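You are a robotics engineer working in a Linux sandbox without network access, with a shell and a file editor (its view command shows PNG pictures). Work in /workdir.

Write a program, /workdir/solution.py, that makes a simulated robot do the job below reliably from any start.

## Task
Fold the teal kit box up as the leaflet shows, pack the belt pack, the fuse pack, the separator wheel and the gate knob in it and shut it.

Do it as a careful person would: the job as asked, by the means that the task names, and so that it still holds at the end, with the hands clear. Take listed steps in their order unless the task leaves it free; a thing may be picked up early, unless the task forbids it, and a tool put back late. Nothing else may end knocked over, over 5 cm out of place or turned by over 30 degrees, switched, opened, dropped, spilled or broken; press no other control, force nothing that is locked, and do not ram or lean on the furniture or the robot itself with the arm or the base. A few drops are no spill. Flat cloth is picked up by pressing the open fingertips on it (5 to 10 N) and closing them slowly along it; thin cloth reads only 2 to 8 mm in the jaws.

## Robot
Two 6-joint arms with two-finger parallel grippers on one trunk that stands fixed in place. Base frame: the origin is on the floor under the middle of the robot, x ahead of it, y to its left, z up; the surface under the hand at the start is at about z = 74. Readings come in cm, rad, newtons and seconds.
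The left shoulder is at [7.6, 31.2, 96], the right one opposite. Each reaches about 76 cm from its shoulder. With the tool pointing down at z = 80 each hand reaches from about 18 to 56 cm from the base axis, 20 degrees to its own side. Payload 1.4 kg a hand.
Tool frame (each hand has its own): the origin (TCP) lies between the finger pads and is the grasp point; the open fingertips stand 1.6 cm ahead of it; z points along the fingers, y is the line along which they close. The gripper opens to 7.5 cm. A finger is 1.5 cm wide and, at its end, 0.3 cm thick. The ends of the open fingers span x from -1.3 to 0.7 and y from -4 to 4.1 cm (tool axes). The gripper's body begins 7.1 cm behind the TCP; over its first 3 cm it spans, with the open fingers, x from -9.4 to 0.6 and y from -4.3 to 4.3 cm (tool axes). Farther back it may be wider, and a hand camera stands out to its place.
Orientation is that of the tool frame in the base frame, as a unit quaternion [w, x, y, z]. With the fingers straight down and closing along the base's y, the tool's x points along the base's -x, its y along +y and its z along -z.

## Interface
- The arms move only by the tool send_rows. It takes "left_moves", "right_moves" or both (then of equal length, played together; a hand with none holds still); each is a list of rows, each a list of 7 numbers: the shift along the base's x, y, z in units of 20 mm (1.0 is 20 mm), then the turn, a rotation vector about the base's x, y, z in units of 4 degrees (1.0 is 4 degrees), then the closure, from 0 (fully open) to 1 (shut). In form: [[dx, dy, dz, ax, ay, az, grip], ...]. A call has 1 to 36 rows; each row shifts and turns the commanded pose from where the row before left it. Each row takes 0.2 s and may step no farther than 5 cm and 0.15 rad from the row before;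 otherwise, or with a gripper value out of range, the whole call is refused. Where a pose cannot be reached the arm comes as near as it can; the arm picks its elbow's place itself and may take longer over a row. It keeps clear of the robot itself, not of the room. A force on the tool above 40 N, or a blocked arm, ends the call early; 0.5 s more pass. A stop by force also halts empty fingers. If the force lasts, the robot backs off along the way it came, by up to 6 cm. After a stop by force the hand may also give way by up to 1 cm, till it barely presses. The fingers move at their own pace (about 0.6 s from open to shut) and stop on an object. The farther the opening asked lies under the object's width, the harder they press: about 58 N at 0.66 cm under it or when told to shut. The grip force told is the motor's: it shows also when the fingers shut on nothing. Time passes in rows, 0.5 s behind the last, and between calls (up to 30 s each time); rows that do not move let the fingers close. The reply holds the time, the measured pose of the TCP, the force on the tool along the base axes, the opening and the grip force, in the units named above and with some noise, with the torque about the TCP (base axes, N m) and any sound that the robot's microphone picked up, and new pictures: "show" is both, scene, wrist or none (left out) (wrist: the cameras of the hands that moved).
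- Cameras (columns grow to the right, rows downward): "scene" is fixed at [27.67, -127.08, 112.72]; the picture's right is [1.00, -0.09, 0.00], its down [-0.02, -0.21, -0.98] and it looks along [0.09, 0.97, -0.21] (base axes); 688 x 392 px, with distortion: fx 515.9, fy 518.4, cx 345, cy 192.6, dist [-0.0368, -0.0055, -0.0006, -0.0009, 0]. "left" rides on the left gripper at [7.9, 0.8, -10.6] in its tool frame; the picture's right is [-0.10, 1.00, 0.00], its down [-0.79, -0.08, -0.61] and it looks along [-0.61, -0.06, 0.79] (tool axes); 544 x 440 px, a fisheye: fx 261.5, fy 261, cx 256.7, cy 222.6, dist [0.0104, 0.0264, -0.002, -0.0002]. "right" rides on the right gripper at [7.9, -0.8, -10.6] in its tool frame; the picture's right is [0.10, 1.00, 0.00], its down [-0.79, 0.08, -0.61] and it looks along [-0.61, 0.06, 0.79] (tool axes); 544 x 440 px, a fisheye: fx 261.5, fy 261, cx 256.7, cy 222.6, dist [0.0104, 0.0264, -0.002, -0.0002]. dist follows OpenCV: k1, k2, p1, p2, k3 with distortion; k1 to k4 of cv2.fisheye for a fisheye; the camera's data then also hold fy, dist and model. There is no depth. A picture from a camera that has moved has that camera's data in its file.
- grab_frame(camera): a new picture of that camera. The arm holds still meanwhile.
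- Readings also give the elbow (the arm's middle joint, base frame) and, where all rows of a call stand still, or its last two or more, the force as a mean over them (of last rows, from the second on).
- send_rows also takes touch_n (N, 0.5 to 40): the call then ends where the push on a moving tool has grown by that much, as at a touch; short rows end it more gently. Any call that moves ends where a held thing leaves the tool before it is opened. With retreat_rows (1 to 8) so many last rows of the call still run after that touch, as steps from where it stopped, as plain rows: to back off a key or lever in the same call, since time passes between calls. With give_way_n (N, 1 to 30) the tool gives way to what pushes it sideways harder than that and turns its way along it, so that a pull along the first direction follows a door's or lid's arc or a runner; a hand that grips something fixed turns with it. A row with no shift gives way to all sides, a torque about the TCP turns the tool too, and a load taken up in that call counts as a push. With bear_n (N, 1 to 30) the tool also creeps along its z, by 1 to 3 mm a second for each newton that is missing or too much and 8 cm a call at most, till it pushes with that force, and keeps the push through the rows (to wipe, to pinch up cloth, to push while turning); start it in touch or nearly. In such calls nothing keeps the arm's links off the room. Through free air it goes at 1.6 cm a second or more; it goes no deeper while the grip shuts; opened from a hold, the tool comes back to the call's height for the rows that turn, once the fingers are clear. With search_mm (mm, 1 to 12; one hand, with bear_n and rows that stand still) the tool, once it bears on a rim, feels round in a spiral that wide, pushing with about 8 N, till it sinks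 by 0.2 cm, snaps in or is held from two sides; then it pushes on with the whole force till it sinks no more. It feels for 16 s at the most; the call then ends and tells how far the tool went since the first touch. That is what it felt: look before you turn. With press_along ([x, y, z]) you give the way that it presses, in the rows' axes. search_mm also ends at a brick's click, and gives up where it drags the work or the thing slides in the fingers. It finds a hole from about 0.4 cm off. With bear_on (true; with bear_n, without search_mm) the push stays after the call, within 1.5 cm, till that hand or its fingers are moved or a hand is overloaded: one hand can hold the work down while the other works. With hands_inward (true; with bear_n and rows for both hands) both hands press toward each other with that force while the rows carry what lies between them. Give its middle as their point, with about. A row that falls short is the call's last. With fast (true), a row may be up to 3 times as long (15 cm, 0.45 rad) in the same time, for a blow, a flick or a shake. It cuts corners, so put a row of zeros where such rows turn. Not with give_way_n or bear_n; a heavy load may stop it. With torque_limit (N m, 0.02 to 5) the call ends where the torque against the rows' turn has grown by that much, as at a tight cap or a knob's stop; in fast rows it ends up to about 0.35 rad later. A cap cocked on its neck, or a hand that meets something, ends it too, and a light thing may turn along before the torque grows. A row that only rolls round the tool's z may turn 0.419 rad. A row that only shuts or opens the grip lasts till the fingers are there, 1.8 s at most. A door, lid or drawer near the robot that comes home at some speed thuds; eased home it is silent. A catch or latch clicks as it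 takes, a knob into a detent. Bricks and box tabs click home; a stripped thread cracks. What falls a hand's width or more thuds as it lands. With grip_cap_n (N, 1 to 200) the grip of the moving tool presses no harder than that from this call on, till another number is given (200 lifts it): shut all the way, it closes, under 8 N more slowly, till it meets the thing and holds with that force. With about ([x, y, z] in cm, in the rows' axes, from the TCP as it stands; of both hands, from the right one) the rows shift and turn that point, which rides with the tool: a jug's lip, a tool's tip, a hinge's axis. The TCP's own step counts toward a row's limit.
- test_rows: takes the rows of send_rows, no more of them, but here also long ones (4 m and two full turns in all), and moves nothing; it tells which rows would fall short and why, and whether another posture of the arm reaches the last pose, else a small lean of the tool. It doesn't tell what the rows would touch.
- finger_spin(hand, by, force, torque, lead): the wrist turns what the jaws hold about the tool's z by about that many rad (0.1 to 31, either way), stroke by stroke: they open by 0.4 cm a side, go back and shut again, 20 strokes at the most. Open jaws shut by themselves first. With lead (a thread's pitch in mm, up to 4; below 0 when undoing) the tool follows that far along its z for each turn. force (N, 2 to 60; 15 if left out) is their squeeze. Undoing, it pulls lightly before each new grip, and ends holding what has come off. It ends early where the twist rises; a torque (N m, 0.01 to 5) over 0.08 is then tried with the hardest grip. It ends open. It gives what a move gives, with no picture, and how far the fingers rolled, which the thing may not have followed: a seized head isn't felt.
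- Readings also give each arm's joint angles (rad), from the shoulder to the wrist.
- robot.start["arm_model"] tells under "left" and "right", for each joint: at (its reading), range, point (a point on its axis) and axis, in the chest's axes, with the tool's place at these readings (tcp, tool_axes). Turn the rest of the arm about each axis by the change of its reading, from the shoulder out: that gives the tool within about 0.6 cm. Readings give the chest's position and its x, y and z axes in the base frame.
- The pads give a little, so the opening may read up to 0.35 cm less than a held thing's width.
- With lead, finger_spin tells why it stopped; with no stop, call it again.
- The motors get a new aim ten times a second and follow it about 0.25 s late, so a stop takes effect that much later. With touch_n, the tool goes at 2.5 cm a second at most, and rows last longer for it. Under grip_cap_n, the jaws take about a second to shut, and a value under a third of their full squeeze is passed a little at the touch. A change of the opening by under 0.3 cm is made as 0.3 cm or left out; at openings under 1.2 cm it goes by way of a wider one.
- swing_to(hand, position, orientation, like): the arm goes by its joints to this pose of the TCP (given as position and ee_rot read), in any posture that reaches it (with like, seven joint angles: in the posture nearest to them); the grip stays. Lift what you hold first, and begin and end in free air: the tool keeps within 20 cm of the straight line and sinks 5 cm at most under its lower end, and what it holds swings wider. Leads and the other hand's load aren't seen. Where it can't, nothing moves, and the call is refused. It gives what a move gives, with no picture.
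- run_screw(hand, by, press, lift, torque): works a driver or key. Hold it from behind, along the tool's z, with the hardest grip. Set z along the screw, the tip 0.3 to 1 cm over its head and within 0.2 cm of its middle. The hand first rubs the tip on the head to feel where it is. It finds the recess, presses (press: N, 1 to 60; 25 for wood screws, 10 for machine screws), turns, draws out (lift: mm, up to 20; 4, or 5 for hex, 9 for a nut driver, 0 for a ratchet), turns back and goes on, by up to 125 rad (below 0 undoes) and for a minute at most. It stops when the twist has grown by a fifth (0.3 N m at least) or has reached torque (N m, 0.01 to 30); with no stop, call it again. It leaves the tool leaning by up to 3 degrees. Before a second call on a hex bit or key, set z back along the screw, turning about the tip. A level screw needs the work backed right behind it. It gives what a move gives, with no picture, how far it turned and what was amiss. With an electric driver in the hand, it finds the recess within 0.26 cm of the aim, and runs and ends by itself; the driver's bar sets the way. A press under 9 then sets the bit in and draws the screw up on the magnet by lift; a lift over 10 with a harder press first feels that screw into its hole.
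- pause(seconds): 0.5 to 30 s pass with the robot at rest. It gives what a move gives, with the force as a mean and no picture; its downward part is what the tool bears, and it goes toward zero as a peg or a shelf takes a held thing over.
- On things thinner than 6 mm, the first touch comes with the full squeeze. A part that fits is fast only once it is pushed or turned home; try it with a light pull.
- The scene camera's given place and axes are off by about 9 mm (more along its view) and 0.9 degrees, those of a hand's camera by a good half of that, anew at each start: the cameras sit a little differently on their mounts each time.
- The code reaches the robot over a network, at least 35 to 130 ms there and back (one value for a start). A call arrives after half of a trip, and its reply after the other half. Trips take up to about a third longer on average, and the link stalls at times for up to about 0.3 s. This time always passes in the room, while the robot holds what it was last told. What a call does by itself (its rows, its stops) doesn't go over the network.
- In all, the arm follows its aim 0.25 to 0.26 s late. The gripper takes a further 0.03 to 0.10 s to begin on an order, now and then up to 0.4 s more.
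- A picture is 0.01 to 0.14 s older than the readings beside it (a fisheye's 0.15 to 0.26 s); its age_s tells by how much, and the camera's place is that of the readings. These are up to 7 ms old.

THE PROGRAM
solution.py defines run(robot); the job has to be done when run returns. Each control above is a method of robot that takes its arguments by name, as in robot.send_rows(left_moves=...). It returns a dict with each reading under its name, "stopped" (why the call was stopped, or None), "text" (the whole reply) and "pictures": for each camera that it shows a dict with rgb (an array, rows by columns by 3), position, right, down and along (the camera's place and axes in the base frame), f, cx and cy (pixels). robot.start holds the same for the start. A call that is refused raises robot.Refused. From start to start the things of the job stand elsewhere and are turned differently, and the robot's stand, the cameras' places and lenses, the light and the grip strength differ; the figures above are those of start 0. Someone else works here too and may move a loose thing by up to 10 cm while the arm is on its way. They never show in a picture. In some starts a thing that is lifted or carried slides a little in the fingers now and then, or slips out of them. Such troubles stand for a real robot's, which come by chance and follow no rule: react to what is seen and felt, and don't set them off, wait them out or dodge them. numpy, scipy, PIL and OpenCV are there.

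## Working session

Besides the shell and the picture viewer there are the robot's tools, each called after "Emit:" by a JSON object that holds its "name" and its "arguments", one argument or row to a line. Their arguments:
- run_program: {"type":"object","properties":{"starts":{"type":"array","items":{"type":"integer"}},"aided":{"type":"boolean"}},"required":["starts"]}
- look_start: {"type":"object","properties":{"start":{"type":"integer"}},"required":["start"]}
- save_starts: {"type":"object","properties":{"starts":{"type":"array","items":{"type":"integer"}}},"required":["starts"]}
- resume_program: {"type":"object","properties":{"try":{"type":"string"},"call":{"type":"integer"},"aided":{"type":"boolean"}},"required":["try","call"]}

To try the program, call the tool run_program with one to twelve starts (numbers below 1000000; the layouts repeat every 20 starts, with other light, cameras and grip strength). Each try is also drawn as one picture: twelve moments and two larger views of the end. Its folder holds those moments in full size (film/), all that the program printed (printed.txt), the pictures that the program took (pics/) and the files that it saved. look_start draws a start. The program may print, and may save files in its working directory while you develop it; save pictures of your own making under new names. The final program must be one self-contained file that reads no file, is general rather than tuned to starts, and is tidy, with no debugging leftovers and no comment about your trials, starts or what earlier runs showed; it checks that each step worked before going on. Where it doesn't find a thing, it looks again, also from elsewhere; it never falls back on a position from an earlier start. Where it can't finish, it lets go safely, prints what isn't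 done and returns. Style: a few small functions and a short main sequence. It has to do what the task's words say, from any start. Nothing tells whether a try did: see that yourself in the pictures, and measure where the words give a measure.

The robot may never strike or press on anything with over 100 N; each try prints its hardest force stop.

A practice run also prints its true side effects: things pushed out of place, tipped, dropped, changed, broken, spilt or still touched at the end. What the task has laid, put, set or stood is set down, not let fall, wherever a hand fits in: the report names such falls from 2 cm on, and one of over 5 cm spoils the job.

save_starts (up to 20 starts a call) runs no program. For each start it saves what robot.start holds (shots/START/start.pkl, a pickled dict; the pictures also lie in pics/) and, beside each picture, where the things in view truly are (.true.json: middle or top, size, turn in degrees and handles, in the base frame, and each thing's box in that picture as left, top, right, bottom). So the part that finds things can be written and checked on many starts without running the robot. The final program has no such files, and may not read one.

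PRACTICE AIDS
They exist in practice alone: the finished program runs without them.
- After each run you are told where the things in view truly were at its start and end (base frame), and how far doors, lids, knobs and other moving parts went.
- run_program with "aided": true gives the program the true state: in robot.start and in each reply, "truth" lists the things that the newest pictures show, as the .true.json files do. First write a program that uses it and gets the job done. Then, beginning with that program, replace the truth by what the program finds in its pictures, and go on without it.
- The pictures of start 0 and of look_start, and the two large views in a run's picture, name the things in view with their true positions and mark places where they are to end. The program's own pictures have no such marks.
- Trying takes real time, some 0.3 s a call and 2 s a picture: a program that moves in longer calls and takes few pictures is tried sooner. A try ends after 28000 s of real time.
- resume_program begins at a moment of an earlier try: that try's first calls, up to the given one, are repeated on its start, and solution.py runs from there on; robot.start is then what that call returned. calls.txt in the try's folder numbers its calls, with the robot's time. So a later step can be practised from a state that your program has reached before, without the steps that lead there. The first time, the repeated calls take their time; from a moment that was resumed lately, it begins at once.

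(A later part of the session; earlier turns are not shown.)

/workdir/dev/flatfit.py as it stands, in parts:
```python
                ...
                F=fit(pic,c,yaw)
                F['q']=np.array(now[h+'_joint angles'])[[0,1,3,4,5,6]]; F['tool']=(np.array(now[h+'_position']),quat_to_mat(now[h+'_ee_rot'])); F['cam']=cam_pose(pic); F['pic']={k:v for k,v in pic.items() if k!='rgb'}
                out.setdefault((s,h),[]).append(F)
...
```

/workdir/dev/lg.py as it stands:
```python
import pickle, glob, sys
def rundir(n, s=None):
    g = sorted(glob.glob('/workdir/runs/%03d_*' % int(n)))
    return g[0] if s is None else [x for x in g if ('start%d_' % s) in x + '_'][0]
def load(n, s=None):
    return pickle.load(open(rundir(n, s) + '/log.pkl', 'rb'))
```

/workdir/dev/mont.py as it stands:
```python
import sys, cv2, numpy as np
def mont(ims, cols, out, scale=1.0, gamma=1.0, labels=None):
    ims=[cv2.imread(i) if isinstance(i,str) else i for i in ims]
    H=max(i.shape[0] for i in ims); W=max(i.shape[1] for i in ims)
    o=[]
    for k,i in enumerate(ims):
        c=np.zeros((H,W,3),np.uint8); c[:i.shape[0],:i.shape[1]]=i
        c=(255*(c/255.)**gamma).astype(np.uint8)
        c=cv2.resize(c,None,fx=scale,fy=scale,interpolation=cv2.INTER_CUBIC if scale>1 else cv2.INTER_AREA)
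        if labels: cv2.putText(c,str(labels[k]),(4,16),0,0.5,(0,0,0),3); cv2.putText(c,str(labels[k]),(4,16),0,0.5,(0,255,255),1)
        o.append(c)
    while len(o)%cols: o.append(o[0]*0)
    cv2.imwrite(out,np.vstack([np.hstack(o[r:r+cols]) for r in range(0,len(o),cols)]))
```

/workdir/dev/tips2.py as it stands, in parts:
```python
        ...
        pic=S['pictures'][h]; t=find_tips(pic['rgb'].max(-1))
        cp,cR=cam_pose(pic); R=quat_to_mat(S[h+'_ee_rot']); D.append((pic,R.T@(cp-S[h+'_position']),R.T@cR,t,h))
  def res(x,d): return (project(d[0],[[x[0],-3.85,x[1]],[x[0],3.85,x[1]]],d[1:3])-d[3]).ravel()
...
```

```bash
cd /workdir/dev; cat > p1_geometry.py <<'EOF'
import cv2
import numpy as np
from scipy.ndimage import map_coordinates
from scipy.spatial.transform import Rotation

HANDS = ("left", "right")
TABLE = 74.0  # height of the bench; lengths are in cm and angles in degrees throughout
CARD = 0.125  # half the card's thickness


class Failed(Exception):
    """A step that could not be done."""


# ---------------------------------------------------------------- poses (4 x 4 matrices)

X, Y, Z = np.eye(3)


def turn(axis, deg, at=(0, 0, 0)):
    """Rotation about the unit vector `axis` through the point `at`."""
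    k = np.array([[0, -axis[2], axis[1]], [axis[2], 0, -axis[0]], [-axis[1], axis[0], 0]])
    a = np.radians(deg)
    t = np.eye(4)
    t[:3, :3] += np.sin(a) * k + (1 - np.cos(a)) * k @ k
    t[:3, 3] = at - t[:3, :3] @ at
    return t


def shift(*v):
    t = np.eye(4)
    t[:3, 3] = np.hstack(v)
    return t


def twist(v):
    """Pose from a shift and a rotation vector."""
    angle = np.linalg.norm(v[3:])
    return shift(v[:3]) @ turn(v[3:] / max(angle, 1e-12), angle)


def frame(position, axes):
    t = shift(position)
    t[:3, :3] = Rotation.from_matrix(np.array(axes, float).T).as_matrix()
    return t


def apply(t, points):
    return np.asarray(points, float) @ t[:3, :3].T + t[:3, 3]


def between(a, b):
    """Shift and rotation vector that lead from pose a to pose b."""
    return np.r_[b[:3, 3] - a[:3, 3], Rotation.from_matrix(b[:3, :3] @ a[:3, :3].T).as_rotvec(degrees=True)]


def moved(a, step):
    b = twist(np.r_[0, 0, 0, step[3:]]) @ a
    b[:3, 3] = a[:3, 3] + step[:3]
    return b


inv = np.linalg.inv


def unit(v):
    return v / np.maximum(np.linalg.norm(v, axis=-1, keepdims=True), 1e-9)


# ---------------------------------------------------------------- the arms

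JOINTS = [0, 1, 3, 4, 5, 6]
# What the readings may be off by: joint zeros, sag per N m, the arm's foot, the camera's mount.
ARM_ERRORS = np.r_[1, 2, 2, 3, 2, 2, 0.1, 0.15, 0.6, 1, 0.8, 0.5, 0.4, 0.4, 0.8, 0.1, 0.55, 0.55, 0.55, 0.6, 0.6, 0.6]
LINK_MASSES = np.array([1.47, 0.98, 0.47, 0.4, 0.6])


class Arm:
    def __init__(self, start, hand):
        model, chest = start["arm_model"][hand], np.array(start["chest position"])
        self.zero = np.degrees(model["at"])[JOINTS]
        self.limits = np.degrees(model["range"])[JOINTS]
        self.points = np.array(model["point"])[JOINTS] + chest
        self.axes = unit(np.array(model["axis"])[JOINTS])
        self.tool = frame(model["tcp"] + chest, model["tool_axes"])

    def chain(self, q):
        """Tool pose, joint places and joint axes as the robot reads them at the joint angles q."""
        t, points, axes = np.eye(4), [], []
        for axis, point, change in zip(self.axes, self.points, q - self.zero):
            points.append(apply(t, point))
            axes.append(t[:3, :3] @ axis)
            t = t @ turn(axis, change, point)
        return t @ self.tool, np.array(points), np.array(axes)

    def error(self, q, errors):
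        """The transform from the tool's read pose to its true one."""
        tool, points, axes = self.chain(q)
        weights = np.vstack([(points[1:5] + points[2:]) / 2, apply(tool, (-3.5, 0, -9))])
        torque = [0.098 * LINK_MASSES[j:] @ np.cross(weights[j:] - points[j + 1], -Z) @ axes[j + 1] for j in range(4)]
        true = self.chain(q + errors[:6] + np.r_[0, errors[6:10] * torque, 0])[0]
        foot = shift(self.points[0])
        return foot @ twist(errors[10:16]) @ inv(foot) @ true @ inv(tool)

    def solve(self, pose, q):
        """Joint angles near q for a read pose, and how far they miss it."""
        for _ in range(30):
            tool, points, axes = self.chain(q)
            miss = between(tool, pose) * [1, 1, 1, 0.3, 0.3, 0.3]
            if np.linalg.norm(miss) < 0.02:
                break
            jacobian = np.vstack([np.radians(np.cross(axes, tool[:3, 3] - points).T), 0.3 * axes.T])
            step = np.linalg.solve(jacobian.T @ jacobian + 2e-4 * np.eye(6), jacobian.T @ miss)
            q = np.clip(q + step * min(1, 30 / np.abs(step).max()), *self.limits.T)
        return q, np.linalg.norm(miss)


# ---------------------------------------------------------------- the box
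# Box frame: origin in the middle of the floor, x toward the far side wall, y toward the lid.

def both_halves(half):
    return half + [(-x, y) for x, y in half[::-1]]


def box_panels():
    """Each panel's parent, a point on its crease, the crease's axis and its outline in the flat blank."""
    panels = {
        "floor": (None, None, None, both_halves([(9.65, -8.17), (9.65, 8.17)])),
        "front": ("floor", (0, -8.17, 0), -X, both_halves([(9.65, -13.66), (9.65, -8.17)])),
        "rim": ("front", (0, -13.66, 0), -X, both_halves([(9.4, -14.34), (9.4, -13.66)])),
        "inner": ("rim", (0, -14.34, 0), -X, both_halves([(9.1, -19.6), (9.4, -14.34)])),
        "back": ("floor", (0, 8.17, 0), X, both_halves([(9.6, 8.17), (9.6, 13.66)])),
        "lid": ("back", (0, 13.66, 0), X, both_halves([(9.24, 13.66), (9.24, 28.96)])),
        "flap": ("lid", (0, 28.96, 0), X, both_halves([(8.7, 28.96), (7.5, 33.55)])),
    }
    side = [(9.65, -7.8), (15.15, -7.8), (15.15, 7.8), (9.65, 7.8)]
    ear = [(9.95, 7.8), (14.96, 7.8), (14.96, 11.78), (14, 13.75), (9.95, 13.75)]
    wing = [(9.24, 14.2), (10.6, 14.8), (11.9, 16), (12.96, 17.6), (13.86, 19.5), (13.86, 26.4), (9.24, 28.25)]
    for name, s in (("near", -1), ("far", 1)):
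        panels[name + " side"] = ("floor", (9.65 * s, 0, 0), -s * Y, [(s * x, y) for x, y in side][::s])
        panels[name + " wing"] = ("lid", (9.24 * s, 0, 0), -s * Y, [(s * x, y) for x, y in wing][::s])
        for end, e in (("front", -1), ("back", 1)):
            outline = [(s * x, e * y) for x, y in ear][::s * e]
            panels[f"{name} {end} ear"] = (name + " side", (0, 7.8 * e, 0), e * X, outline)
    return panels


PANELS = box_panels()
CREASES = list(PANELS)[1:]


def panel_poses(angles):
    """For each panel, the transform from the flat blank to the box frame."""
    poses = {"floor": np.eye(4)}
    for name in CREASES:
        parent, at, axis, _ = PANELS[name]
        poses[name] = poses[parent] @ turn(axis, angles.get(name, 0), at)
    return poses


def edge_samples():
    """Points along all panel edges, with outward normals, panel numbers and whether the edge is a cut one."""
    rows = []
    for number, (_, _, _, outline) in enumerate(PANELS.values()):
        for a, b in zip(np.array(outline), np.roll(outline, -1, 0)):
            length, along = np.linalg.norm(b - a), unit(b - a)
            for t in np.arange(0.35, length - 0.25, 0.5):
                p, normal = a + t * along, np.array([along[1], -along[0]])
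                joined = any(cv2.pointPolygonTest(np.float32(o[3]), tuple(p + 0.03 * normal), False) > 0
                             for o in PANELS.values())
                rows.append([*p, 0, *normal, 0, number, not joined])
    rows = np.array(rows)
    return rows[:, :3], rows[:, 3:6], rows[:, 6].astype(int), rows[:, 7] > 0


EDGE_POINTS, EDGE_NORMALS, EDGE_PANEL, EDGE_CUT = edge_samples()


def first_hit(poses, eye, points):
    """Where the rays from eye through points first meet the card, in units of the way to the points."""
    nearest = np.full(len(points), np.inf)
    for name, pose in poses.items():
        back = inv(pose)
        e, p = apply(back, eye), apply(back, points)
        t = e[2] / (e[2] - p[:, 2] + 1e-12)
        hit = (e + t[:, None] * (p - e))[:, :2]
        corners = np.array(PANELS[name][3])
        normals = (np.roll(corners, -1, 0) - corners)[:, ::-1] * [1, -1]
        inside = (hit @ normals.T < (corners * normals).sum(1)).all(1) & (t > 0)
        nearest[inside] = np.minimum(nearest, t)[inside]
    return nearest


# ---------------------------------------------------------------- pictures

def project(picture, points):
    """Pixels of points given in the camera's frame."""
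    k = picture["dist"]
    r = np.hypot(points[..., 0], points[..., 1]) + 1e-9
    a = np.arctan2(r, points[..., 2])
    if picture["model"] == "fisheye":
        radius = a * np.polyval([k[3], k[2], k[1], k[0], 1], np.minimum(a, 1.6) ** 2)
    else:
        a = np.tan(np.minimum(a, 1.0))
        radius = a * np.polyval([k[4], k[1], k[0], 1], a ** 2)
    return points[..., :2] * (radius / r)[..., None] * [picture["f"], picture["fy"]] + [picture["cx"], picture["cy"]]


def sample(image, pixels):
    return map_coordinates(image, [pixels[..., 1], pixels[..., 0]], order=1)


def tealness(rgb):
    rgb = cv2.GaussianBlur(rgb.astype(np.float32), (0, 0), 0.6)
    return (rgb[..., 1] - rgb[..., 0]) / (rgb.sum(-1) + 30)


def fingertip_pixels(images):
    """The two open fingertips, from several pictures of one hand camera: only the fingers stay dark in all."""
    value = cv2.GaussianBlur(np.max([image.max(-1) for image in images], 0).astype(np.float32), (0, 0), 0.6)
    level = (np.percentile(value[240:330, 100:420], 15) + np.percentile(value[120:200, 120:400], 10)) / 2
    dark = cv2.resize(value, None, fx=4, fy=4, interpolation=cv2.INTER_CUBIC) < level
    labels = cv2.connectedComponents(dark[:1200].astype(np.uint8))[1]
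    tips = []
    for left in (440, 1160):
        strip = labels[:, left:left + 480]
        rows, columns = np.nonzero(strip == np.bincount(strip[1040:1160].ravel(), minlength=2)[1:].argmax() + 1)
        top = rows < rows.min() + 12
        tips.append([columns[top].mean() + left, rows[top].mean()])
    return (np.array(tips) - 1.5) / 4
EOF
cat > p2_belief.py <<'EOF'


# ---------------------------------------------------------------- what is known of arms and box

ARM_PART = {hand: slice(22 * i, 22 * i + 22) for i, hand in enumerate(HANDS)}
BOX_PART, CREASE_PART, PLAY_PART = slice(44, 47), slice(47, 47 + len(CREASES)), slice(-6, None)
PLAY = np.r_[0.08, 0.08, 0.08, 0.2, 0.2, 0.2]  # what a single picture's pose is off by, beyond the arm's errors
SEEN_TIPS = np.array([[0.55, -3.85, 1.35], [0.55, 3.85, 1.35]])  # in the tool frame


class View:
    """A hand camera's picture with the arm's readings."""

    def __init__(self, hand, picture, readings):
        self.hand, self.picture = hand, picture
        self.q = read_joints(readings, hand)
        self.tool = read_pose(readings, hand)
        self.camera = frame(picture["position"], [picture[axis] for axis in ("right", "down", "along")])
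        self.teal = tealness(picture["rgb"])
        self.value = cv2.GaussianBlur(picture["rgb"].max(-1).astype(np.float32), (0, 0), 0.6)


def read_joints(readings, hand):
    return np.degrees(readings[hand + "_joint angles"])[JOINTS]


def read_pose(readings, hand):
    return frame(readings[hand + "_position"], Rotation.from_quat(np.roll(readings[hand + "_ee_rot"], -1)).as_matrix().T)


class Belief:
    """A Kalman filter over both arms' errors, the box's place and its crease angles, fed with edges in pictures."""

    def __init__(self, start):
        self.arms = {hand: Arm(start, hand) for hand in HANDS}
        spread = np.r_[ARM_ERRORS, ARM_ERRORS, 3, 3, 5, np.full(len(CREASES), 0.1), PLAY]
        self.x, self.cov = np.zeros(len(spread)), np.diag(spread ** 2)

    def box(self, x=None):
        bx, by, yaw = (self.x if x is None else x)[BOX_PART]
        return shift(bx, by, TABLE + CARD) @ turn(Z, yaw)

    def angles(self, x=None):
        return dict(zip(CREASES, (self.x if x is None else x)[CREASE_PART]))

    def error(self, hand, q, x=None):
        return self.arms[hand].error(q, (self.x if x is None else x)[ARM_PART[hand]])

    def camera(self, view, x=None):
        x = self.x if x is None else x
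        return self.error(view.hand, view.q, x) @ view.camera @ twist(x[ARM_PART[view.hand]][16:]) @ twist(x[PLAY_PART])

    def loosen(self, cm, deg):
        """The box may have moved by about so much."""
        self.cov[BOX_PART, BOX_PART] += np.diag([cm, cm, deg]) ** 2

    def expect(self, crease, angle, spread):
        self.reset(CREASE_PART.start + CREASES.index(crease), angle, spread)

    def reset(self, i, mean, spread):
        self.x[i], self.cov[i], self.cov[:, i] = mean, 0, 0
        self.cov[i, i] = spread ** 2

    def jacobian(self, function, x, indices):
        value = function(x)
        jacobian = np.zeros(value.shape + x.shape)
        for i in indices:
            nudged = x.copy()
            nudged[i] += 1e-3
            jacobian[..., i] = (function(nudged) - value) * 1e3
        return value, jacobian

    def solve(self, x, jacobian, residual, weight):
        """One Gauss-Newton step from x: the new mean and covariance."""
        prior = inv(self.cov)
        cov = inv(prior + jacobian.T @ (jacobian * weight[:, None]))
        return x + cov @ (jacobian.T @ (weight * residual) + prior @ (self.x - x)), cov

    def see_fingertips(self, views):
        """Fixes where the camera sits on its hand."""
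        view, part = views[0], ARM_PART[views[0].hand]
        tips = fingertip_pixels([v.picture["rgb"] for v in views]).ravel()
        mount = np.mean([inv(v.tool) @ v.camera for v in views], 0)
        x = self.x
        for _ in range(3):
            pixels, jacobian = self.jacobian(
                lambda s: project(view.picture, apply(inv(mount @ twist(s[part][16:])), SEEN_TIPS)).ravel(),
                x, range(part.start + 16, part.stop))
            x, cov = self.solve(x, jacobian, tips - pixels, np.full(4, 0.4 ** -2))
        self.x, self.cov = x, cov

    def outline(self, view, x):
        """The points of the box's outline that the camera should see: their places in the blank and panel numbers."""
        poses = panel_poses(self.angles(x))
        stack = np.array(list(poses.values()))[EDGE_PANEL]
        eye = (inv(self.box(x)) @ self.camera(view, x))[:3, 3]
        points = np.einsum("nij,nj->ni", stack[:, :3, :3], EDGE_POINTS) + stack[:, :3, 3]
        normals, faces = np.einsum("nij,nj->ni", stack[:, :3, :3], EDGE_NORMALS), stack[:, :3, 2]
        outward = np.cross(np.cross(faces, normals), points - eye)
        outward = unit(outward * np.sign((outward * normals).sum(1))[:, None])
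        face = np.sign((outward * faces).sum(1))[:, None] * CARD
        free = np.isinf(first_hit(poses, eye, points + 0.4 * outward))
        free &= np.isinf(first_hit(poses, eye, points + 0.15 * outward))
        return (EDGE_POINTS + face * Z)[free], EDGE_PANEL[free], (points + face * faces)[free], outward[free]

    def fit(self, view, widths):
        """Fits the box's outline to a picture, searching so many pixels far in turn. Changes nothing."""
        for i, spread in enumerate(PLAY):
            self.reset(i - 6, 0, spread)
        x, everything = self.x.copy(), np.arange(len(self.x))
        for width in widths:
            flat, panel, points, outward = self.outline(view, x)
            to_camera = inv(self.camera(view, x)) @ self.box(x)
            pixels = project(view.picture, apply(to_camera, points))
            normals = unit(project(view.picture, apply(to_camera, points + 0.05 * outward)) - pixels)
            offset, found, expected = find_edges(view, pixels, normals, width)
            flat, panel, normals = np.c_[flat, np.ones(len(flat))][found], panel[found], normals[found]
            targets = (pixels[found] * normals).sum(1) + offset[found]

            def places(s):
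                return inv(self.camera(view, s)) @ self.box(s) @ np.array(list(panel_poses(self.angles(s)).values()))

            poses, changes = self.jacobian(places, x, np.r_[everything[ARM_PART[view.hand]], everything[44:]])

            def across(p):
                return (project(view.picture, np.einsum("nij,nj->ni", p[panel, :3], flat)) * normals).sum(1)

            now = across(poses)
            jacobian = np.array([(across(poses + 1e-3 * changes[..., i]) - now) * 1e3 for i in everything]).T
            start, scale = x, max(0.7, width / 5)
            for _ in range(4):
                residual = targets - now - jacobian @ (x - start)
                x, cov = self.solve(x, jacobian, residual, 0.5 / (scale ** 2 + residual ** 2))
        return x, cov, int((np.abs(residual) < 1.2).sum()), int(expected.sum())

    def see(self, view, widths=(20, 14, 9, 6, 4, 3)):
        x, cov, matched, expected = self.fit(view, widths)
        if matched > 25:
            self.x, self.cov = x, cov
        return matched, expected


def find_edges(view, pixels, normals, width):
    """Along each normal: the offset of the teal card's edge, whether one was found and whether one was due."""
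    steps = np.arange(-width - 3, width + 3.1, 0.5)
    line = pixels[:, None] + normals[:, None] * steps[:, None]
    teal, value = sample(view.teal, line), sample(view.value, line)
    drop = teal[:, 4:-8] - teal[:, 8:-4]
    steps, rows = steps[6:-6], np.arange(len(line))
    score = drop * ((teal[:, :-12] > 0.05) & (teal[:, 12:] < -0.03) & (value[:, 12:] > 70))
    best = (score * np.exp(-(steps / width) ** 2)).argmax(1).clip(1, len(steps) - 2)
    a, b, c = (drop[rows, best + i] for i in (-1, 0, 1))
    offset = steps[best] + 0.5 * np.clip(0.5 * (a - c) / np.minimum(a - 2 * b + c, -1e-6), -1, 1)
    return offset, score[rows, best] > 0.05, value.min(1) > 70


def rough_box_place(belief, views):
    """The place and turn at which the flat blank best covers the teal that the views show on the bench."""
    gx, gy = np.meshgrid(np.arange(0, 90.0), np.arange(-60, 60.0), indexing="ij")
    grid = np.stack([gx, gy, np.full_like(gx, TABLE)], -1)
    evidence = 0
    for view in views:
        teal = sample(view.teal, project(view.picture, apply(inv(belief.camera(view)), grid)))
        evidence = evidence + np.float32(teal > 0.06) - np.float32(teal < -0.06)
    best = (-np.inf,)
    for yaw in range(-180, 180, 3):
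        stencil = np.zeros((73, 73), np.float32)
        for *_, outline in PANELS.values():
            corners = apply(turn(Z, yaw), np.c_[outline, np.zeros(len(outline))])[:, 1::-1] + 36
            cv2.fillPoly(stencil, [np.int32(corners.round())], 1)
        score = cv2.filter2D(evidence, -1, stencil, borderType=cv2.BORDER_CONSTANT)
        best = max(best, (score.max(), gx.flat[score.argmax()], gy.flat[score.argmax()], yaw))
    return best
EOF
cat > dbg.py <<'EOF'


# ---- development helpers
import pickle, time
np.set_printoptions(precision=2, suppress=True, linewidth=170)
TRUE_NAMES = {"front wall": "front", "wall top": "rim", "inner wall": "inner", "back wall": "back", "lid": "lid", "lid flap": "flap",
              "left side": "near side", "right side": "far side", "left lid wing": "near wing", "right lid wing": "far wing",
              "left front ear": "near front ear", "right front ear": "far front ear", "left back ear": "near back ear", "right back ear": "far back ear"}

def true_angles(truth):
    return {TRUE_NAMES[t["name"][13:]]: t["now"] for t in truth or [] if t["name"][13:] in TRUE_NAMES and "now" in t}

def true_box(truth):
    for t in truth or []:
        if t["name"] == "teal kit box":
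            return t["centre"], t["yaw"], t.get("tilt")

def overlay(belief, view, x=None, scale=1):
    im = cv2.resize(view.picture["rgb"][..., ::-1], None, fx=scale, fy=scale, interpolation=cv2.INTER_CUBIC)
    x = belief.x if x is None else x
    poses = panel_poses(belief.angles(x)); stack = np.array(list(poses.values()))[EDGE_PANEL]
    pts = np.einsum("nij,nj->ni", stack[:, :3, :3], EDGE_POINTS) + stack[:, :3, 3]
    C = inv(belief.camera(view, x)) @ belief.box(x)
    vis = first_hit(poses, inv(C)[:3, 3], pts) > 0.99
    for p, cut in zip(project(view.picture, apply(C, pts[vis])), EDGE_CUT[vis]):
        cv2.circle(im, tuple(np.int32((p + .5) * scale - .5)), 1, (0, 0, 255) if cut else (255, 0, 255), -1)
    return im
EOF
cat > t1.py <<'EOF'
exec(open('p1_geometry.py').read()+open('p2_belief.py').read()+open('dbg.py').read())
from lg import *; from mont import mont
for s in (2,6):
    L=load(3,s); S=L[0][2]; B=Belief(S)
    V={h:[] for h in HANDS}; W={h:[] for h in HANDS}
    for name,kw,r in L:
        if 'left_position' in r: now=r
        if name=='grab_frame':
            h=kw['camera']; V[h].append(View(h,r['pictures'][h],now))
            if now[h+'_grip_width']>7: W[h].append(V[h][-1])
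    V0=[View(h,S['pictures'][h],S) for h in HANDS]
    for h in HANDS: B.see_fingertips(W[h][:4]); print(B.x[ARM_PART[h]][16:])
    t=time.time(); b=rough_box_place(B,V0); print(b,true_box(S['truth']),time.time()-t); B.x[BOX_PART]=b[1:]
    for v in V0: print(B.see(v,(40,30,20,14,9,6,4,3)),B.x[BOX_PART])
    ims=[]
    for h in HANDS:
        for v in V[h][:12]:
            tool=lambda: inv(B.box())@B.error(h,v.q)@v.tool
            a=tool(); t=time.time(); m=B.see(v); 
            print(h,m,between(a,tool()),B.x[PLAY_PART],round(time.time()-t,2))
    for h in HANDS: print(B.x[ARM_PART[h]])
    print(B.x[BOX_PART])
EOF
python3 t1.py
```

```text
[-0.24  0.04  1.17 -0.06 -0.03 -0.28]
[ 0.15 -0.2  -0.88  0.07  0.03  0.29]
(np.float32(2460.0), np.float64(36.0), np.float64(2.0), 0) ([35.8, -1.5, 74.1], -3.0, 0) 0.14214611053466797
(209, 203) [36.13 -0.92 -2.68]
(283, 294) [35.64 -1.4  -2.55]
left (129, 132) [ 0.15 -0.06 -0.12  0.08  0.05  0.01] [ 0.    0.    0.04 -0.03  0.03  0.03] 0.18
left (227, 224) [-0.04  0.15 -0.04  0.45  0.03  0.08] [ 0.06 -0.04  0.02 -0.    0.23  0.1 ] 0.18
left (134, 134) [ 0.12  0.01 -0.08  0.17  0.01  0.02] [ 0.   -0.01  0.01  0.03  0.04 -0.03] 0.18
left (179, 186) [ 0.1  -0.24 -0.15 -0.45 -0.19 -0.08] [0.05 0.04 0.05 0.06 0.01 0.14] 0.18
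left (150, 157) [-0.03  0.04 -0.02  0.06  0.06  0.03] [ 0.   -0.05 -0.03  0.04  0.06 -0.02] 0.18
left (200, 213) [-0.01  0.01 -0.02  0.    0.07 -0.  ] [-0.02 -0.02  0.   -0.09 -0.08 -0.09] 0.18
left (242, 238) [ 0.03  0.    0.01  0.01 -0.04  0.01] [ 0.02  0.03  0.02 -0.14  0.    0.03] 0.18
left (189, 207) [-0.   -0.   -0.02  0.02  0.07  0.06] [-0.01  0.    0.02 -0.05  0.06 -0.26] 0.19
left (139, 133) [-0.04 -0.01 -0.06  0.12  0.19 -0.03] [-0.01 -0.07  0.02  0.06  0.13  0.25] 0.18
left (140, 139) [-0.01 -0.01 -0.03 -0.01  0.02 -0.02] [-0.04 -0.06 -0.03  0.09 -0.06  0.01] 0.18
left (148, 150) [ 0.02 -0.01 -0.    0.    0.01 -0.01] [ 0.03 -0.01  0.01 -0.01  0.08 -0.05] 0.18
left (188, 204) [ 0.02 -0.    0.   -0.04 -0.04  0.  ] [ 0.03  0.02 -0.06 -0.03  0.28 -0.07] 0.18
right (197, 197) [0.31 0.4  0.17 0.22 0.54 0.09] [-0.    0.02  0.    0.06  0.05  0.01] 0.18
right (113, 106) [ 0.15 -0.2  -0.04 -0.26  0.37  0.02] [-0.04 -0.04 -0.05 -0.   -0.05  0.1 ] 0.18
right (184, 182) [ 0.1   0.06  0.12  0.19 -0.11  0.08] [-0.05  0.   -0.02  0.05 -0.03 -0.11] 0.18
right (221, 227) [ 0.02 -0.03 -0.04 -0.07  0.03 -0.  ] [-0.07 -0.02 -0.02  0.17 -0.08 -0.  ] 0.19
right (161, 164) [ 0.15  0.1  -0.01  0.2  -0.33  0.03] [ 0.05 -0.04 -0.02 -0.    0.11 -0.13] 0.18
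right (144, 151) [ 0.04  0.04 -0.    0.02 -0.05 -0.07] [ 0.09 -0.02 -0.01 -0.   -0.01  0.23] 0.18
right (233, 246) [-0.   -0.02  0.01 -0.02  0.01 -0.04] [-0.04 -0.   -0.06  0.03 -0.11  0.15] 0.19
right (227, 227) [ 0.01  0.01 -0.03  0.05 -0.03  0.01] [ 0.01 -0.04  0.04 -0.03 -0.04  0.02] 0.19
right (203, 214) [ 0.03  0.04  0.01  0.   -0.    0.05] [-0.08  0.03 -0.05 -0.03 -0.11  0.01] 0.18
right (173, 168) [ 0.02 -0.01 -0.01 -0.01  0.01  0.  ] [-0.01 -0.03 -0.04 -0.    0.04 -0.06] 0.18
right (221, 233) [-0.02  0.   -0.02 -0.02  0.01  0.08] [-0.01 -0.08 -0.02  0.18  0.01 -0.17] 0.18
right (234, 232) [-0.   -0.   -0.    0.03  0.02 -0.02] [-0.01 -0.02 -0.02  0.15 -0.04  0.24] 0.18
[ 0.62  0.8  -0.46  0.91  1.76  0.26  0.03 -0.02  0.89  1.22 -0.51 -0.13 -0.34 -0.1  -1.05 -0.01 -0.27 -0.02  1.12 -0.35  0.14 -0.3 ]
[ 0.08  0.1   0.08  3.14  1.92  2.1   0.03  0.09  0.6   0.65  0.59  0.22 -0.17 -0.05 -0.7   0.    0.21 -0.24 -1.03 -0.08 -0.19  0.35]
[35.03 -1.63 -3.58]
[ 0.62 -0.02  0.02 -0.01  0.24 -0.4 ]
[ 0.29 -0.06  0.35  0.01  0.08  0.04]
(np.float32(1690.0), np.float64(50.0), np.float64(2.0), 153) ([44.1, -11.1, 74.1], -16.0, 0) 0.14380574226379395
(93, 253) [ 51.09   7.8  156.65]
(130, 231) [ 50.75   5.32 156.61]
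left (51, 226) [ 0.34 -0.02 -1.16 -0.32 -0.52 -0.22] [-0.01  0.    0.05 -0.04 -0.02  0.18] 0.18
left (62, 211) [-0.18 -0.42 -0.27  0.01 -0.67 -0.35] [ 0.05 -0.08  0.14  0.2  -0.01  0.15] 0.18
left (104, 268) [ 0.26 -0.06 -0.6   0.67 -0.25 -1.02] [-0.12 -0.26  0.19  0.59 -0.44 -0.1 ] 0.19
left (26, 172) [-0.09  0.08  0.01  0.1   0.27 -0.1 ] [-0.05 -0.03  0.04  0.05 -0.27 -0.05] 0.18
left (25, 136) [0. 0. 0. 0. 0. 0.] [0. 0. 0. 0. 0. 0.] 0.18
left (20, 162) [0. 0. 0. 0. 0. 0.] [0. 0. 0. 0. 0. 0.] 0.18
left (30, 129) [ 0.07  0.   -0.08 -0.06 -0.13  0.03] [-0.04 -0.01  0.06 -0.   -0.21 -0.05] 0.18
left (7, 246) [0. 0. 0. 0. 0. 0.] [0. 0. 0. 0. 0. 0.] 0.18
left (59, 225) [-0.08 -0.04 -0.03  0.09 -0.02 -0.11] [-0.06 -0.05  0.18  0.19 -0.32  0.29] 0.18
left (32, 141) [ 0.18 -0.17 -0.23 -0.36 -0.43  0.04] [-0.02 -0.11  0.07  0.16 -0.13 -0.2 ] 0.18
left (67, 254) [-0.05 -0.09 -0.02  0.04  0.   -0.03] [0.04 0.04 0.21 0.1  0.09 0.04] 0.19
left (56, 267) [-0.34  0.15  0.08  0.23  0.75  0.18] [-0.15 -0.03  0.08  0.34 -1.03 -0.15] 0.19
right (47, 211) [-0.61 -0.88 -3.78  2.5  -1.67 -0.23] [-0.01 -0.01  0.05  0.08 -0.13  0.04] 0.18
right (54, 260) [-0.4  -0.04 -0.17 -0.77 -0.3   0.04] [-0.    0.01  0.03 -0.01  0.09 -0.01] 0.18
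right (35, 204) [ 0.65  0.44 -0.55 -1.17 -1.95  0.28] [ 0.   -0.11 -0.08  0.37  0.05  0.02] 0.18
right (65, 177) [-0.05  0.16 -0.21  0.52 -0.49 -0.24] [-0.03 -0.    0.02  0.03 -0.25 -0.03] 0.18
right (62, 195) [ 0.22 -0.06 -0.09  0.04 -0.1   0.09] [ 0.08 -0.06 -0.04  0.21  0.51 -0.21] 0.18
right (32, 162) [-0.06  0.05 -0.08  0.03 -0.01 -0.11] [-0.01 -0.04  0.04  0.15 -0.03  0.13] 0.18
right (46, 258) [ 0.03 -0.01 -0.08  0.23  0.04 -0.11] [-0.   -0.04  0.03  0.23 -0.1   0.1 ] 0.19
right (53, 241) [ 0.03  0.12 -0.17  0.22  0.16 -0.21] [ 0.   -0.03  0.    0.13 -0.06  0.24] 0.18
right (87, 302) [ 0.03  0.04  0.07 -0.1  -0.01  0.18] [-0.   -0.01 -0.09  0.2   0.08 -0.16] 0.18
right (52, 228) [ 0.15  0.1  -0.13  0.04 -0.03 -0.04] [-0.07 -0.09 -0.07  0.11 -0.28  0.03] 0.19
right (28, 170) [ 0.    0.01 -0.02  0.   -0.04  0.01] [ 0.01 -0.02  0.01  0.07 -0.01 -0.04] 0.18
right (75, 274) [-0.01 -0.01  0.02  0.01  0.03  0.03] [ 0.01  0.03 -0.04 -0.14  0.27 -0.13] 0.19
[ 1.65 -0.38 -1.67  0.56  1.1   1.26  0.2  -0.04 -0.95  1.08 -0.17 -1.32  0.09  2.51 -4.16  0.    0.53  0.07 -0.04  0.38  0.54 -0.26]
[-1.38 -1.64 -2.7   3.83 -0.46 -5.59  0.07 -0.31  0.74  2.28  0.16  1.25  1.03 -1.43  0.55 -0.01  0.46  0.03  0.28  0.39 -0.59 -0.07]
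[ 50.11   4.64 159.62]
```

```bash
cd /workdir/dev; python3 - <<'EOF'
s=open('p2_belief.py').read()
i=s.index('def rough_box_place')
s=s[:i]+'''def blank_guesses(belief, view):
    """The places at which the flat blank, either way round, best covers the teal that a view shows on the bench."""
    gx, gy = np.meshgrid(np.arange(0, 90.0), np.arange(-60, 60.0), indexing="ij")
    grid = np.stack([gx, gy, np.full_like(gx, TABLE)], -1)
    teal = sample(view.teal, project(view.picture, apply(inv(belief.camera(view)), grid)))
    evidence = np.float32(teal > 0.06) - np.float32(teal < -0.06)
    guesses = []
    for yaw in range(-90, 270, 3):
        stencil = np.zeros((73, 73), np.float32)
        for *_, outline in PANELS.values():
            corners = apply(turn(Z, yaw), np.c_[outline, np.zeros(len(outline))])[:, 1::-1] + 36
            cv2.fillPoly(stencil, [np.int32(corners.round())], 1)
        score = cv2.filter2D(evidence, -1, stencil, borderType=cv2.BORDER_CONSTANT)
        guesses.append((score.max(), gx.flat[score.argmax()], gy.flat[score.argmax()], yaw))
    return [max(guesses[:60])[1:], max(guesses[60:])[1:]]


def find_blank(belief, view):
    """Finds the flat blank in a view, knowing nothing of its place. Tells whether it did."""
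    fits = []
    for guess in blank_guesses(belief, view):
        for i, mean, spread in zip(range(BOX_PART.start, BOX_PART.stop), guess, (10, 10, 15)):
            belief.reset(i, mean, spread)
        fits.append(belief.fit(view, WIDE_SEARCH))
    x, cov, matched, expected = max(fits, key=lambda f: f[2])
    if matched > max(120, 0.75 * expected):
        belief.x, belief.cov = x, cov
        return True
    return False
'''
s=s.replace('''SEEN_TIPS =''','''WIDE_SEARCH = (40, 30, 20, 14, 9, 6, 4, 3)
SEEN_TIPS =''')
open('p2_belief.py','w').write(s)
EOF
cat > p3_rig.py <<'EOF'


# ---------------------------------------------------------------- moving and looking

TIP = np.array([0.3, 0, 1.6])  # the end of the shut fingers, in the tool frame
OPEN, SHUT = 0.0, 1.0


def hand_at(tip, yaw=0, lean=(0, 0)):
    """Tool pose with the fingers' end at `tip`. At yaw 0 the camera is toward -x; the wrist leans toward `lean`."""
    tilt = twist(np.r_[0, 0, 0, -lean[1], lean[0], 0])
    return shift(tip) @ tilt @ turn(Z, yaw) @ turn(Y, 180) @ shift(-TIP)


class Rig:
    """The robot, moved in true coordinates."""

    def __init__(self, robot):
        self.robot, self.now = robot, robot.start
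        self.belief = Belief(robot.start)
        self.aim = {hand: read_pose(self.now, hand) for hand in HANDS}
        self.grip = {hand: float(np.clip(1 - self.now[hand + "_grip_width"] / 7.5, 0, 1)) for hand in HANDS}

    @property
    def box(self):
        return self.belief.box()

    def pose(self, hand):
        """Where the tool truly is."""
        return self.belief.error(hand, read_joints(self.now, hand)) @ read_pose(self.now, hand)

    def aimed(self, hand):
        """Where the tool is truly told to be."""
        return self.belief.error(hand, read_joints(self.now, hand)) @ self.aim[hand]

    def tip(self, hand):
        """Where the fingers' end is, in the box frame."""
        return apply(inv(self.box) @ self.pose(hand), TIP)

    def as_read(self, hand, poses):
        """The read poses that make the true ones, and the worst miss of the arm's reach."""
        q, aims, worst = read_joints(self.now, hand), [], 0
        for pose in poses:
            for _ in range(2):
                aim = inv(self.belief.error(hand, q)) @ pose
                q, miss = self.belief.arms[hand].solve(aim, q)
            aims.append(inv(self.belief.error(hand, q)) @ pose)
            worst = max(worst, miss)
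        return aims, worst

    def move(self, paths, speed=10, grip=None, **options):
        """Takes hands through lists of true poses in step, at `speed` cm/s. Tells whether they got through."""
        paths = {hand: [self.aimed(hand)] + list(path) for hand, path in paths.items()}
        steps = {hand: [between(a @ shift(TIP), b @ shift(TIP)) for a, b in zip(path, path[1:])] for hand, path in paths.items()}
        cm, deg = 0.2 * speed, min(0.6 * speed + 2, 7.5)
        counts = np.ceil(np.max([[max(np.linalg.norm(s[:3]) / cm, np.linalg.norm(s[3:]) / deg, 0.1) for s in way]
                                 for way in steps.values()], 0)).astype(int)
        self.grip.update(grip or {})
        aims = {hand: self.as_read(hand, [moved(a @ shift(TIP), step * (i + 1) / n) @ shift(-TIP)
                                          for a, step, n in zip(path, steps[hand], counts) for i in range(n)])[0]
                for hand, path in paths.items()}
        for first in range(0, counts.sum(), 36):
            if not self.send({hand: way[first:first + 36] for hand, way in aims.items()}, **options):
                return False
        return True

    def send(self, aims, **options):
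        rows = {hand + "_moves": [[*(between(a, b) / [2, 2, 2, 4, 4, 4]).tolist(), self.grip[hand]]
                                  for a, b in zip([self.aim[hand]] + way, way)] for hand, way in aims.items()}
        self.now = self.robot.send_rows(**rows, **options)
        through = not self.now["stopped"] and "row " not in self.now["text"]
        for hand, way in aims.items():
            self.aim[hand] = way[-1] if through else read_pose(self.now, hand)
        return through

    def go(self, hand, *poses, grip=None, **options):
        """Takes one hand through poses in the box frame."""
        grips = None if grip is None else {hand: grip}
        return self.move({hand: [self.box @ pose for pose in poses]}, grip=grips, **options)

    def view(self, hand):
        return View(hand, self.robot.grab_frame(camera=hand)["pictures"][hand], self.now)

    def settle(self):
        self.now = self.robot.pause(seconds=0.5)


def survey(rig):
    """Finds the blank, and calibrates both arms on it."""
    belief, views = rig.belief, {hand: [] for hand in HANDS}
    stations = [((36, 22, 94), -20, (0, 0)), ((40, 14, 90), -80, (0, 15)), ((42, 12, 88), 10, (-15, 20)),
                ((34, 14, 88), -45, (10, 20))]
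    for (x, y, z), yaw, (ahead, out) in stations:
        rig.move({hand: [hand_at((x, s * y - 3, z), s * yaw, (ahead, s * out))] for hand, s in zip(HANDS, (1, -1))},
                 speed=15)
        rig.settle()
        for hand in HANDS:
            views[hand].append(rig.view(hand))
    for hand in HANDS:
        belief.see_fingertips(views[hand])
    every = views["right"] + views["left"]
    first = next((view for view in every if find_blank(belief, view)), None)
    if first is None:
        raise Failed("the flat box was not found")
    for view in every:
        if view is not first:
            print(belief.see(view, WIDE_SEARCH))
EOF
cat >> dbg.py <<'EOF'

class Logged:
    """Records every call for offline study."""
    def __init__(self, robot):
        self._r, self.start, self.Refused = robot, robot.start, robot.Refused
        self.log = [("start", {}, robot.start)]
        self.angles, self.boxtrue, self.n = true_angles(robot.start.get("truth")), true_box(robot.start.get("truth")), 0
        self.marks = {}
    def __getattr__(self, name):
        def call(**kw):
            r = getattr(self._r, name)(**kw)
            self.n += 1
            self.log.append((name, kw, r))
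            if r.get("pictures"):
                self.fresh = true_angles(r.get("truth")); self.angles.update(self.fresh); self.boxtrue = true_box(r.get("truth")) or self.boxtrue
            odd = [x for x in r.get("text", "").split("\n") if x and not x.startswith(("left_", "right_", "time_s", "chest", "left joints", "right joints", "taken"))]
            if odd or r.get("stopped"): print("   !", self.n, r.get("stopped"), [x[:200] for x in odd])
            return r
        return call

def note(rig, tag, hands=HANDS, cam=None):
    R = rig.robot
    s = "%3d %-10s" % (R.n + getattr(R, "n0", 0), tag)
    for h in hands:
        aim = apply(inv(rig.box) @ rig.aimed(h), TIP)
        s += " %s %s off %s F %s" % (h[0], rig.tip(h), rig.tip(h) - aim, np.round(rig.box[:3, :3].T @ rig.now[h + "_force"]))
    if cam:
        for c in cam.split(): R.grab_frame(camera=c)
        s += " | " + " ".join("%s=%.0f" % ("".join(w[:2] for w in k.split()), v) for k, v in R.angles.items() if abs(v) > 0.5) + " " + str(R.boxtrue)
    print(s)

def mark(rig, name):
    """Remembers the state for resume_program."""
    R = rig.robot
    n = R.n + getattr(R, "n0", 0)
    R.marks[name] = dict(n=n, x=rig.belief.x.tolist(), cov=rig.belief.cov.tolist(), aim={h: a.tolist() for h, a in rig.aim.items()}, grip=dict(rig.grip),
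                         angles=dict(R.angles), model={"arm_model": R.model["arm_model"], "chest position": R.model["chest position"]}, extra=getattr(rig, "extra", None))
    print("MARK", name, n)

def run(robot):
    R = Logged(robot)
    R.model = robot.start
    if STATE:
        R.model = STATE["model"]; R.start = dict(robot.start, **R.model); R.n0 = STATE["n"]; R.angles = dict(STATE["angles"])
    rig = Rig(R)
    if STATE:
        rig.belief.x, rig.belief.cov = np.array(STATE["x"]), np.array(STATE["cov"])
        rig.aim, rig.grip, rig.extra = {h: np.array(a) for h, a in STATE["aim"].items()}, STATE["grip"], STATE["extra"]
    try:
        main(rig)
    finally:
        pickle.dump(R.log, open("log.pkl", "wb")); pickle.dump(R.marks, open("marks.pkl", "wb"))
EOF
cat > mk.py <<'EOF'
#!/usr/bin/env python3
"""mk.py experiment.py [run mark]"""
import sys, glob, pickle, os, re
os.chdir('/workdir/dev')
from lg import rundir
src=''.join(open(f).read() for f in sorted(glob.glob('p[0-8]_*.py')))+open('dbg.py').read()+'\n\n'+open(sys.argv[1]).read()
state=None
if len(sys.argv)>2:
    a=sys.argv[2].split(':'); d=rundir(a[0], int(a[1]) if len(a)>1 else None)
    state=pickle.load(open(d+'/marks.pkl','rb'))[sys.argv[3]]; print('resume',os.path.basename(d),state['n'])
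src+='\nSTATE = '+repr(state).replace('np.float64','float')+'\n'
compile(src,'solution.py','exec')
open('/workdir/solution.py','w').write(src)
EOF
chmod +x mk.py
cat > e3.py <<'EOF'
def main(rig):
    survey(rig)
    print(rig.belief.x[BOX_PART])
    rig.go("left", hand_at((0, 4, 5), 0, (0, 20)), grip=SHUT)
    rig.go("right", hand_at((16.5, -2, 5), 90, (20, 0)), grip=SHUT)
    rig.settle()
    for h in HANDS: print(rig.belief.see(rig.view(h)))
    mark(rig, "above")
    for z in (1, .6, .3, 0, -.3, -.6, -1, -1.5):
        rig.go("left", hand_at((0, 4, z), 0, (0, 20)), speed=4); note(rig, "z %.1f" % z, ["left"])
    for z in (1, .6, .3, 0, -.3, -.6):
        rig.go("right", hand_at((16.5, -2, z), 90, (20, 0)), speed=4); note(rig, "z %.1f" % z, ["right"])
    mark(rig, "down")
    rig.go("right", hand_at((14.9, -2, -.3), 90, (20, 0)), speed=3); note(rig, "in", cam="right")
    for a, r in ((10, 5.2), (20, 5.2), (35, 5.1), (50, 5), (70, 4.8), (90, 4.5)):
        rig.go("right", hand_at((9.65 + r * np.cos(np.radians(a)), -2, r * np.sin(np.radians(a))), 90, (20, 0)), speed=3)
        note(rig, "a %d" % a, ["right"], cam="right")
    rig.go("right", hand_at((15, -2, 7), 90, (20, 0)), speed=3); note(rig, "off", cam="right scene")
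EOF
./mk.py e3.py
```

```text
(no output)
```

Emit:
{"name": "run_program", "arguments": {
  "starts": [2],
  "aided": true
}}

```text
start 2: the program crashed; ended at 25 s after 21 calls; force stops 0; side effects: none; picture: runs/004_start2/film.png
truly, at the start (base frame, cm): teal kit box middle [35.8, -1.5, 74.1], turned -3.0 degrees; belt pack middle [41.7, 39.2, 74.9], turned 58.0 degrees; teal kit box inside top [35.8, -1.3, 74.3], turned -3.0 degrees; fuse pack middle [33.6, 51.9, 74.8], turned 39.0 degrees; separator wheel middle [38.2, -34.1, 74.9], turned 90.0 degrees; gate knob middle [55.0, -11.4, 75.0], turned -49.0 degrees; teal kit box lid middle [37.1, 19.8, 74.1], turned to 0.0 degrees (shut 90.0, open 0.0); teal kit box lid flap middle [37.7, 29.7, 74.1], turned to 0.0 degrees (shut 90.0, open 0.0); teal kit box right lid wing middle [48.4, 19.4, 74.1], turned to 0.0 degrees (shut 90.0, open 0.0); teal kit box left lid wing middle [25.8, 20.8, 74.1], turned to 0.0 degrees (shut 90.0, open 0.0); teal kit box back wall middle [36.5, 9.4, 74.1], turned to -0.0 degrees (shut 90.0, open 0.0); teal kit box left front ear middle [22.8, -11.5, 74.1], turned to -0.0 degrees (shut 90.0, open 0.0); teal kit box left side middle [23.4, -0.8, 74.1], turned to 0.0 degrees (shut 90.0, open 0.0); teal kit box right back ear middle [48.8, 8.5, 74.1], turned to 0.0 degrees (shut 90.0, open 0.0); teal kit box left back ear middle [24.1, 10.0, 74.1], turned to 0.0 degrees (shut 90.0, open 0.0); teal kit box front wall middle [35.2, -12.4, 74.1], turned to -0.0 degrees (shut 90.0, open 0.0)
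truly, at the end (base frame, cm): teal kit box middle [35.8, -1.5, 74.1], turned -3.0 degrees; belt pack middle [41.7, 39.2, 74.9], turned 58.0 degrees; teal kit box inside top [35.8, -1.3, 74.3], turned -3.0 degrees; fuse pack middle [33.6, 51.9, 74.8], turned 39.0 degrees; separator wheel middle [38.2, -34.1, 74.9], turned 90.0 degrees; gate knob middle [55.0, -11.4, 75.0], turned -49.0 degrees; teal kit box back wall middle [36.5, 9.4, 74.1], turned to -0.0 degrees (shut 90.0, open 0.0); teal kit box right front ear middle [47.6, -13.0, 74.1], turned to -0.0 degrees (shut 90.0, open 0.0); teal kit box right side middle [48.2, -2.3, 74.1], turned to 0.0 degrees (shut 90.0, open 0.0); teal kit box left side middle [23.4, -0.8, 74.1], turned to 0.0 degrees (shut 90.0, open 0.0); teal kit box right back ear middle [48.8, 8.5, 74.1], turned to 0.0 degrees (shut 90.0, open 0.0); teal kit box left back ear middle [24.1, 10.0, 74.1], turned to 0.0 degrees (shut 90.0, open 0.0); teal kit box front wall middle [35.2, -12.4, 74.1], turned to -0.0 degrees (shut 90.0, open 0.0); teal kit box wall top middle [35.0, -15.5, 74.1], turned to -0.0 degrees (shut 90.0, open 0.0); teal kit box lid middle [37.1, 19.8, 74.1], turned to 0.0 degrees (shut 90.0, open 0.0); teal kit box inner wall middle [34.8, -18.5, 74.1], turned to -0.0 degrees (shut 90.0, open 0.0)
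truly, parts that move: teal kit box lid turns from 90 (shut) to 0 (open) degrees: 0 at the start, 0 to 0 on the way, 0 at the end; teal kit box lid flap turns from 90 (shut) to 0 (open) degrees: 0 at the start, 0 to 0 on the way, 0 at the end; teal kit box right lid wing turns from 90 (shut) to 0 (open) degrees: 0 at the start, 0 to 0 on the way, 0 at the end; teal kit box left lid wing turns from 90 (shut) to 0 (open) degrees: 0 at the start, 0 to 0 on the way, 0 at the end; teal kit box back wall turns from 90 (shut) to 0 (open) degrees: -0 at the start, -0 to -0 on the way, -0 at the end; teal kit box left front ear turns from 90 (shut) to 0 (open) degrees: -0 at the start, -0 to -0 on the way, -0 at the end; teal kit box left side turns from 90 (shut) to 0 (open) degrees: 0 at the start, 0 to 0 on the way, 0 at the end; teal kit box right back ear turns from 90 (shut) to 0 (open) degrees: 0 at the start, 0 to 0 on the way, 0 at the end
(227, 241)
(165, 173)
(243, 262)
(266, 264)
(206, 202)
(159, 162)
(212, 208)
[34.55 -1.68 -3.69]
   ! 18 None ['right hand out of reach, approached as far as the arm can: row 9 (row 9: joint 4 at its end (1 is at the shoulder); short by 1.9 cm and 0.07 rad)']
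(137, 145)
(152, 148)
Traceback (most recent call last):
  File "solution.py", line 600, in run
    main(rig)
    ~~~~^^^^^
  File "solution.py", line 612, in main
    mark(rig, "above")
    ~~~~^^^^^^^^^^^^^^
  File "solution.py", line 585, in mark
    n = R.n + getattr(R, "n0", 0)
        ~~~~^~~~~~~~~~~~~~~~~~~~~
TypeError: unsupported operand type(s) for +: 'int' and 'function'
```

```bash
cd /workdir/dev; sed -i 's/self.marks = {}/self.marks = {}; self.n0 = 0/' dbg.py
cat > lib.py <<'EOF'
import glob, os
os.chdir('/workdir/dev')
exec(''.join(open(f).read() for f in sorted(glob.glob('p[0-8]_*.py')))+open('dbg.py').read())
from lg import *
from mont import mont
def start(s): return pickle.load(open(f'/workdir/shots/{s}/start.pkl','rb'))
def truth(s):
    import json
    d={}
    for c in ['scene','left','right']:
        for t in json.load(open(f'/workdir/shots/{s}/pics/000_{c}.true.json'))['things']:
            d[t['name']]=t
    return d
def camera_of(pic): return frame(pic["position"], [pic[a] for a in ("right", "down", "along")])
EOF
cat > t2.py <<'EOF'
from lib import *
ims=[]
for s in range(20):
    S=start(s); B=Belief(S); b=truth(s)['teal kit box']
    gx,gy=np.meshgrid(np.arange(80,5,-.3),np.arange(62,-62,-.3),indexing='ij'); G=np.stack([gx,gy,gx*0+74],-1)
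    pic=S['pictures']['scene']; px=project(pic,apply(inv(camera_of(pic)),G)).astype(np.float32)
    im=cv2.remap(pic['rgb'][...,::-1].copy(),px[...,0],px[...,1],cv2.INTER_LINEAR)
    for x in range(10,80,10): cv2.line(im,(0,int((80-x)/.3)),(500,int((80-x)/.3)),(0,0,255) if x==40 else (255,255,255))
    for y in range(-60,61,20): cv2.line(im,(int((62-y)/.3),0),(int((62-y)/.3),300),(0,0,255) if y==0 else (255,255,255))
    ims.append(im)
mont(ims,4,'../pics/a.png',1.15,labels=range(20))
ims=[]
for s in (0,9,6,10):
    pic=start(s)['pictures']['scene']; im=pic['rgb'][...,::-1].copy()
    lo,hi=np.array([-12,-42,83.5]),np.array([15,42,89.5])
    import itertools
    C=np.array(list(itertools.product(*zip(lo,hi))))
    for a,b in itertools.combinations(C,2):
        if (a!=b).sum()==1: cv2.polylines(im,[np.int32(project(pic,apply(inv(camera_of(pic)),np.linspace(a,b,10))))],False,(0,255,0))
    ims.append(im)
mont(ims,2,'../pics/b.png',1,.6)
EOF
python3 t2.py
```

```text
(no output)
```

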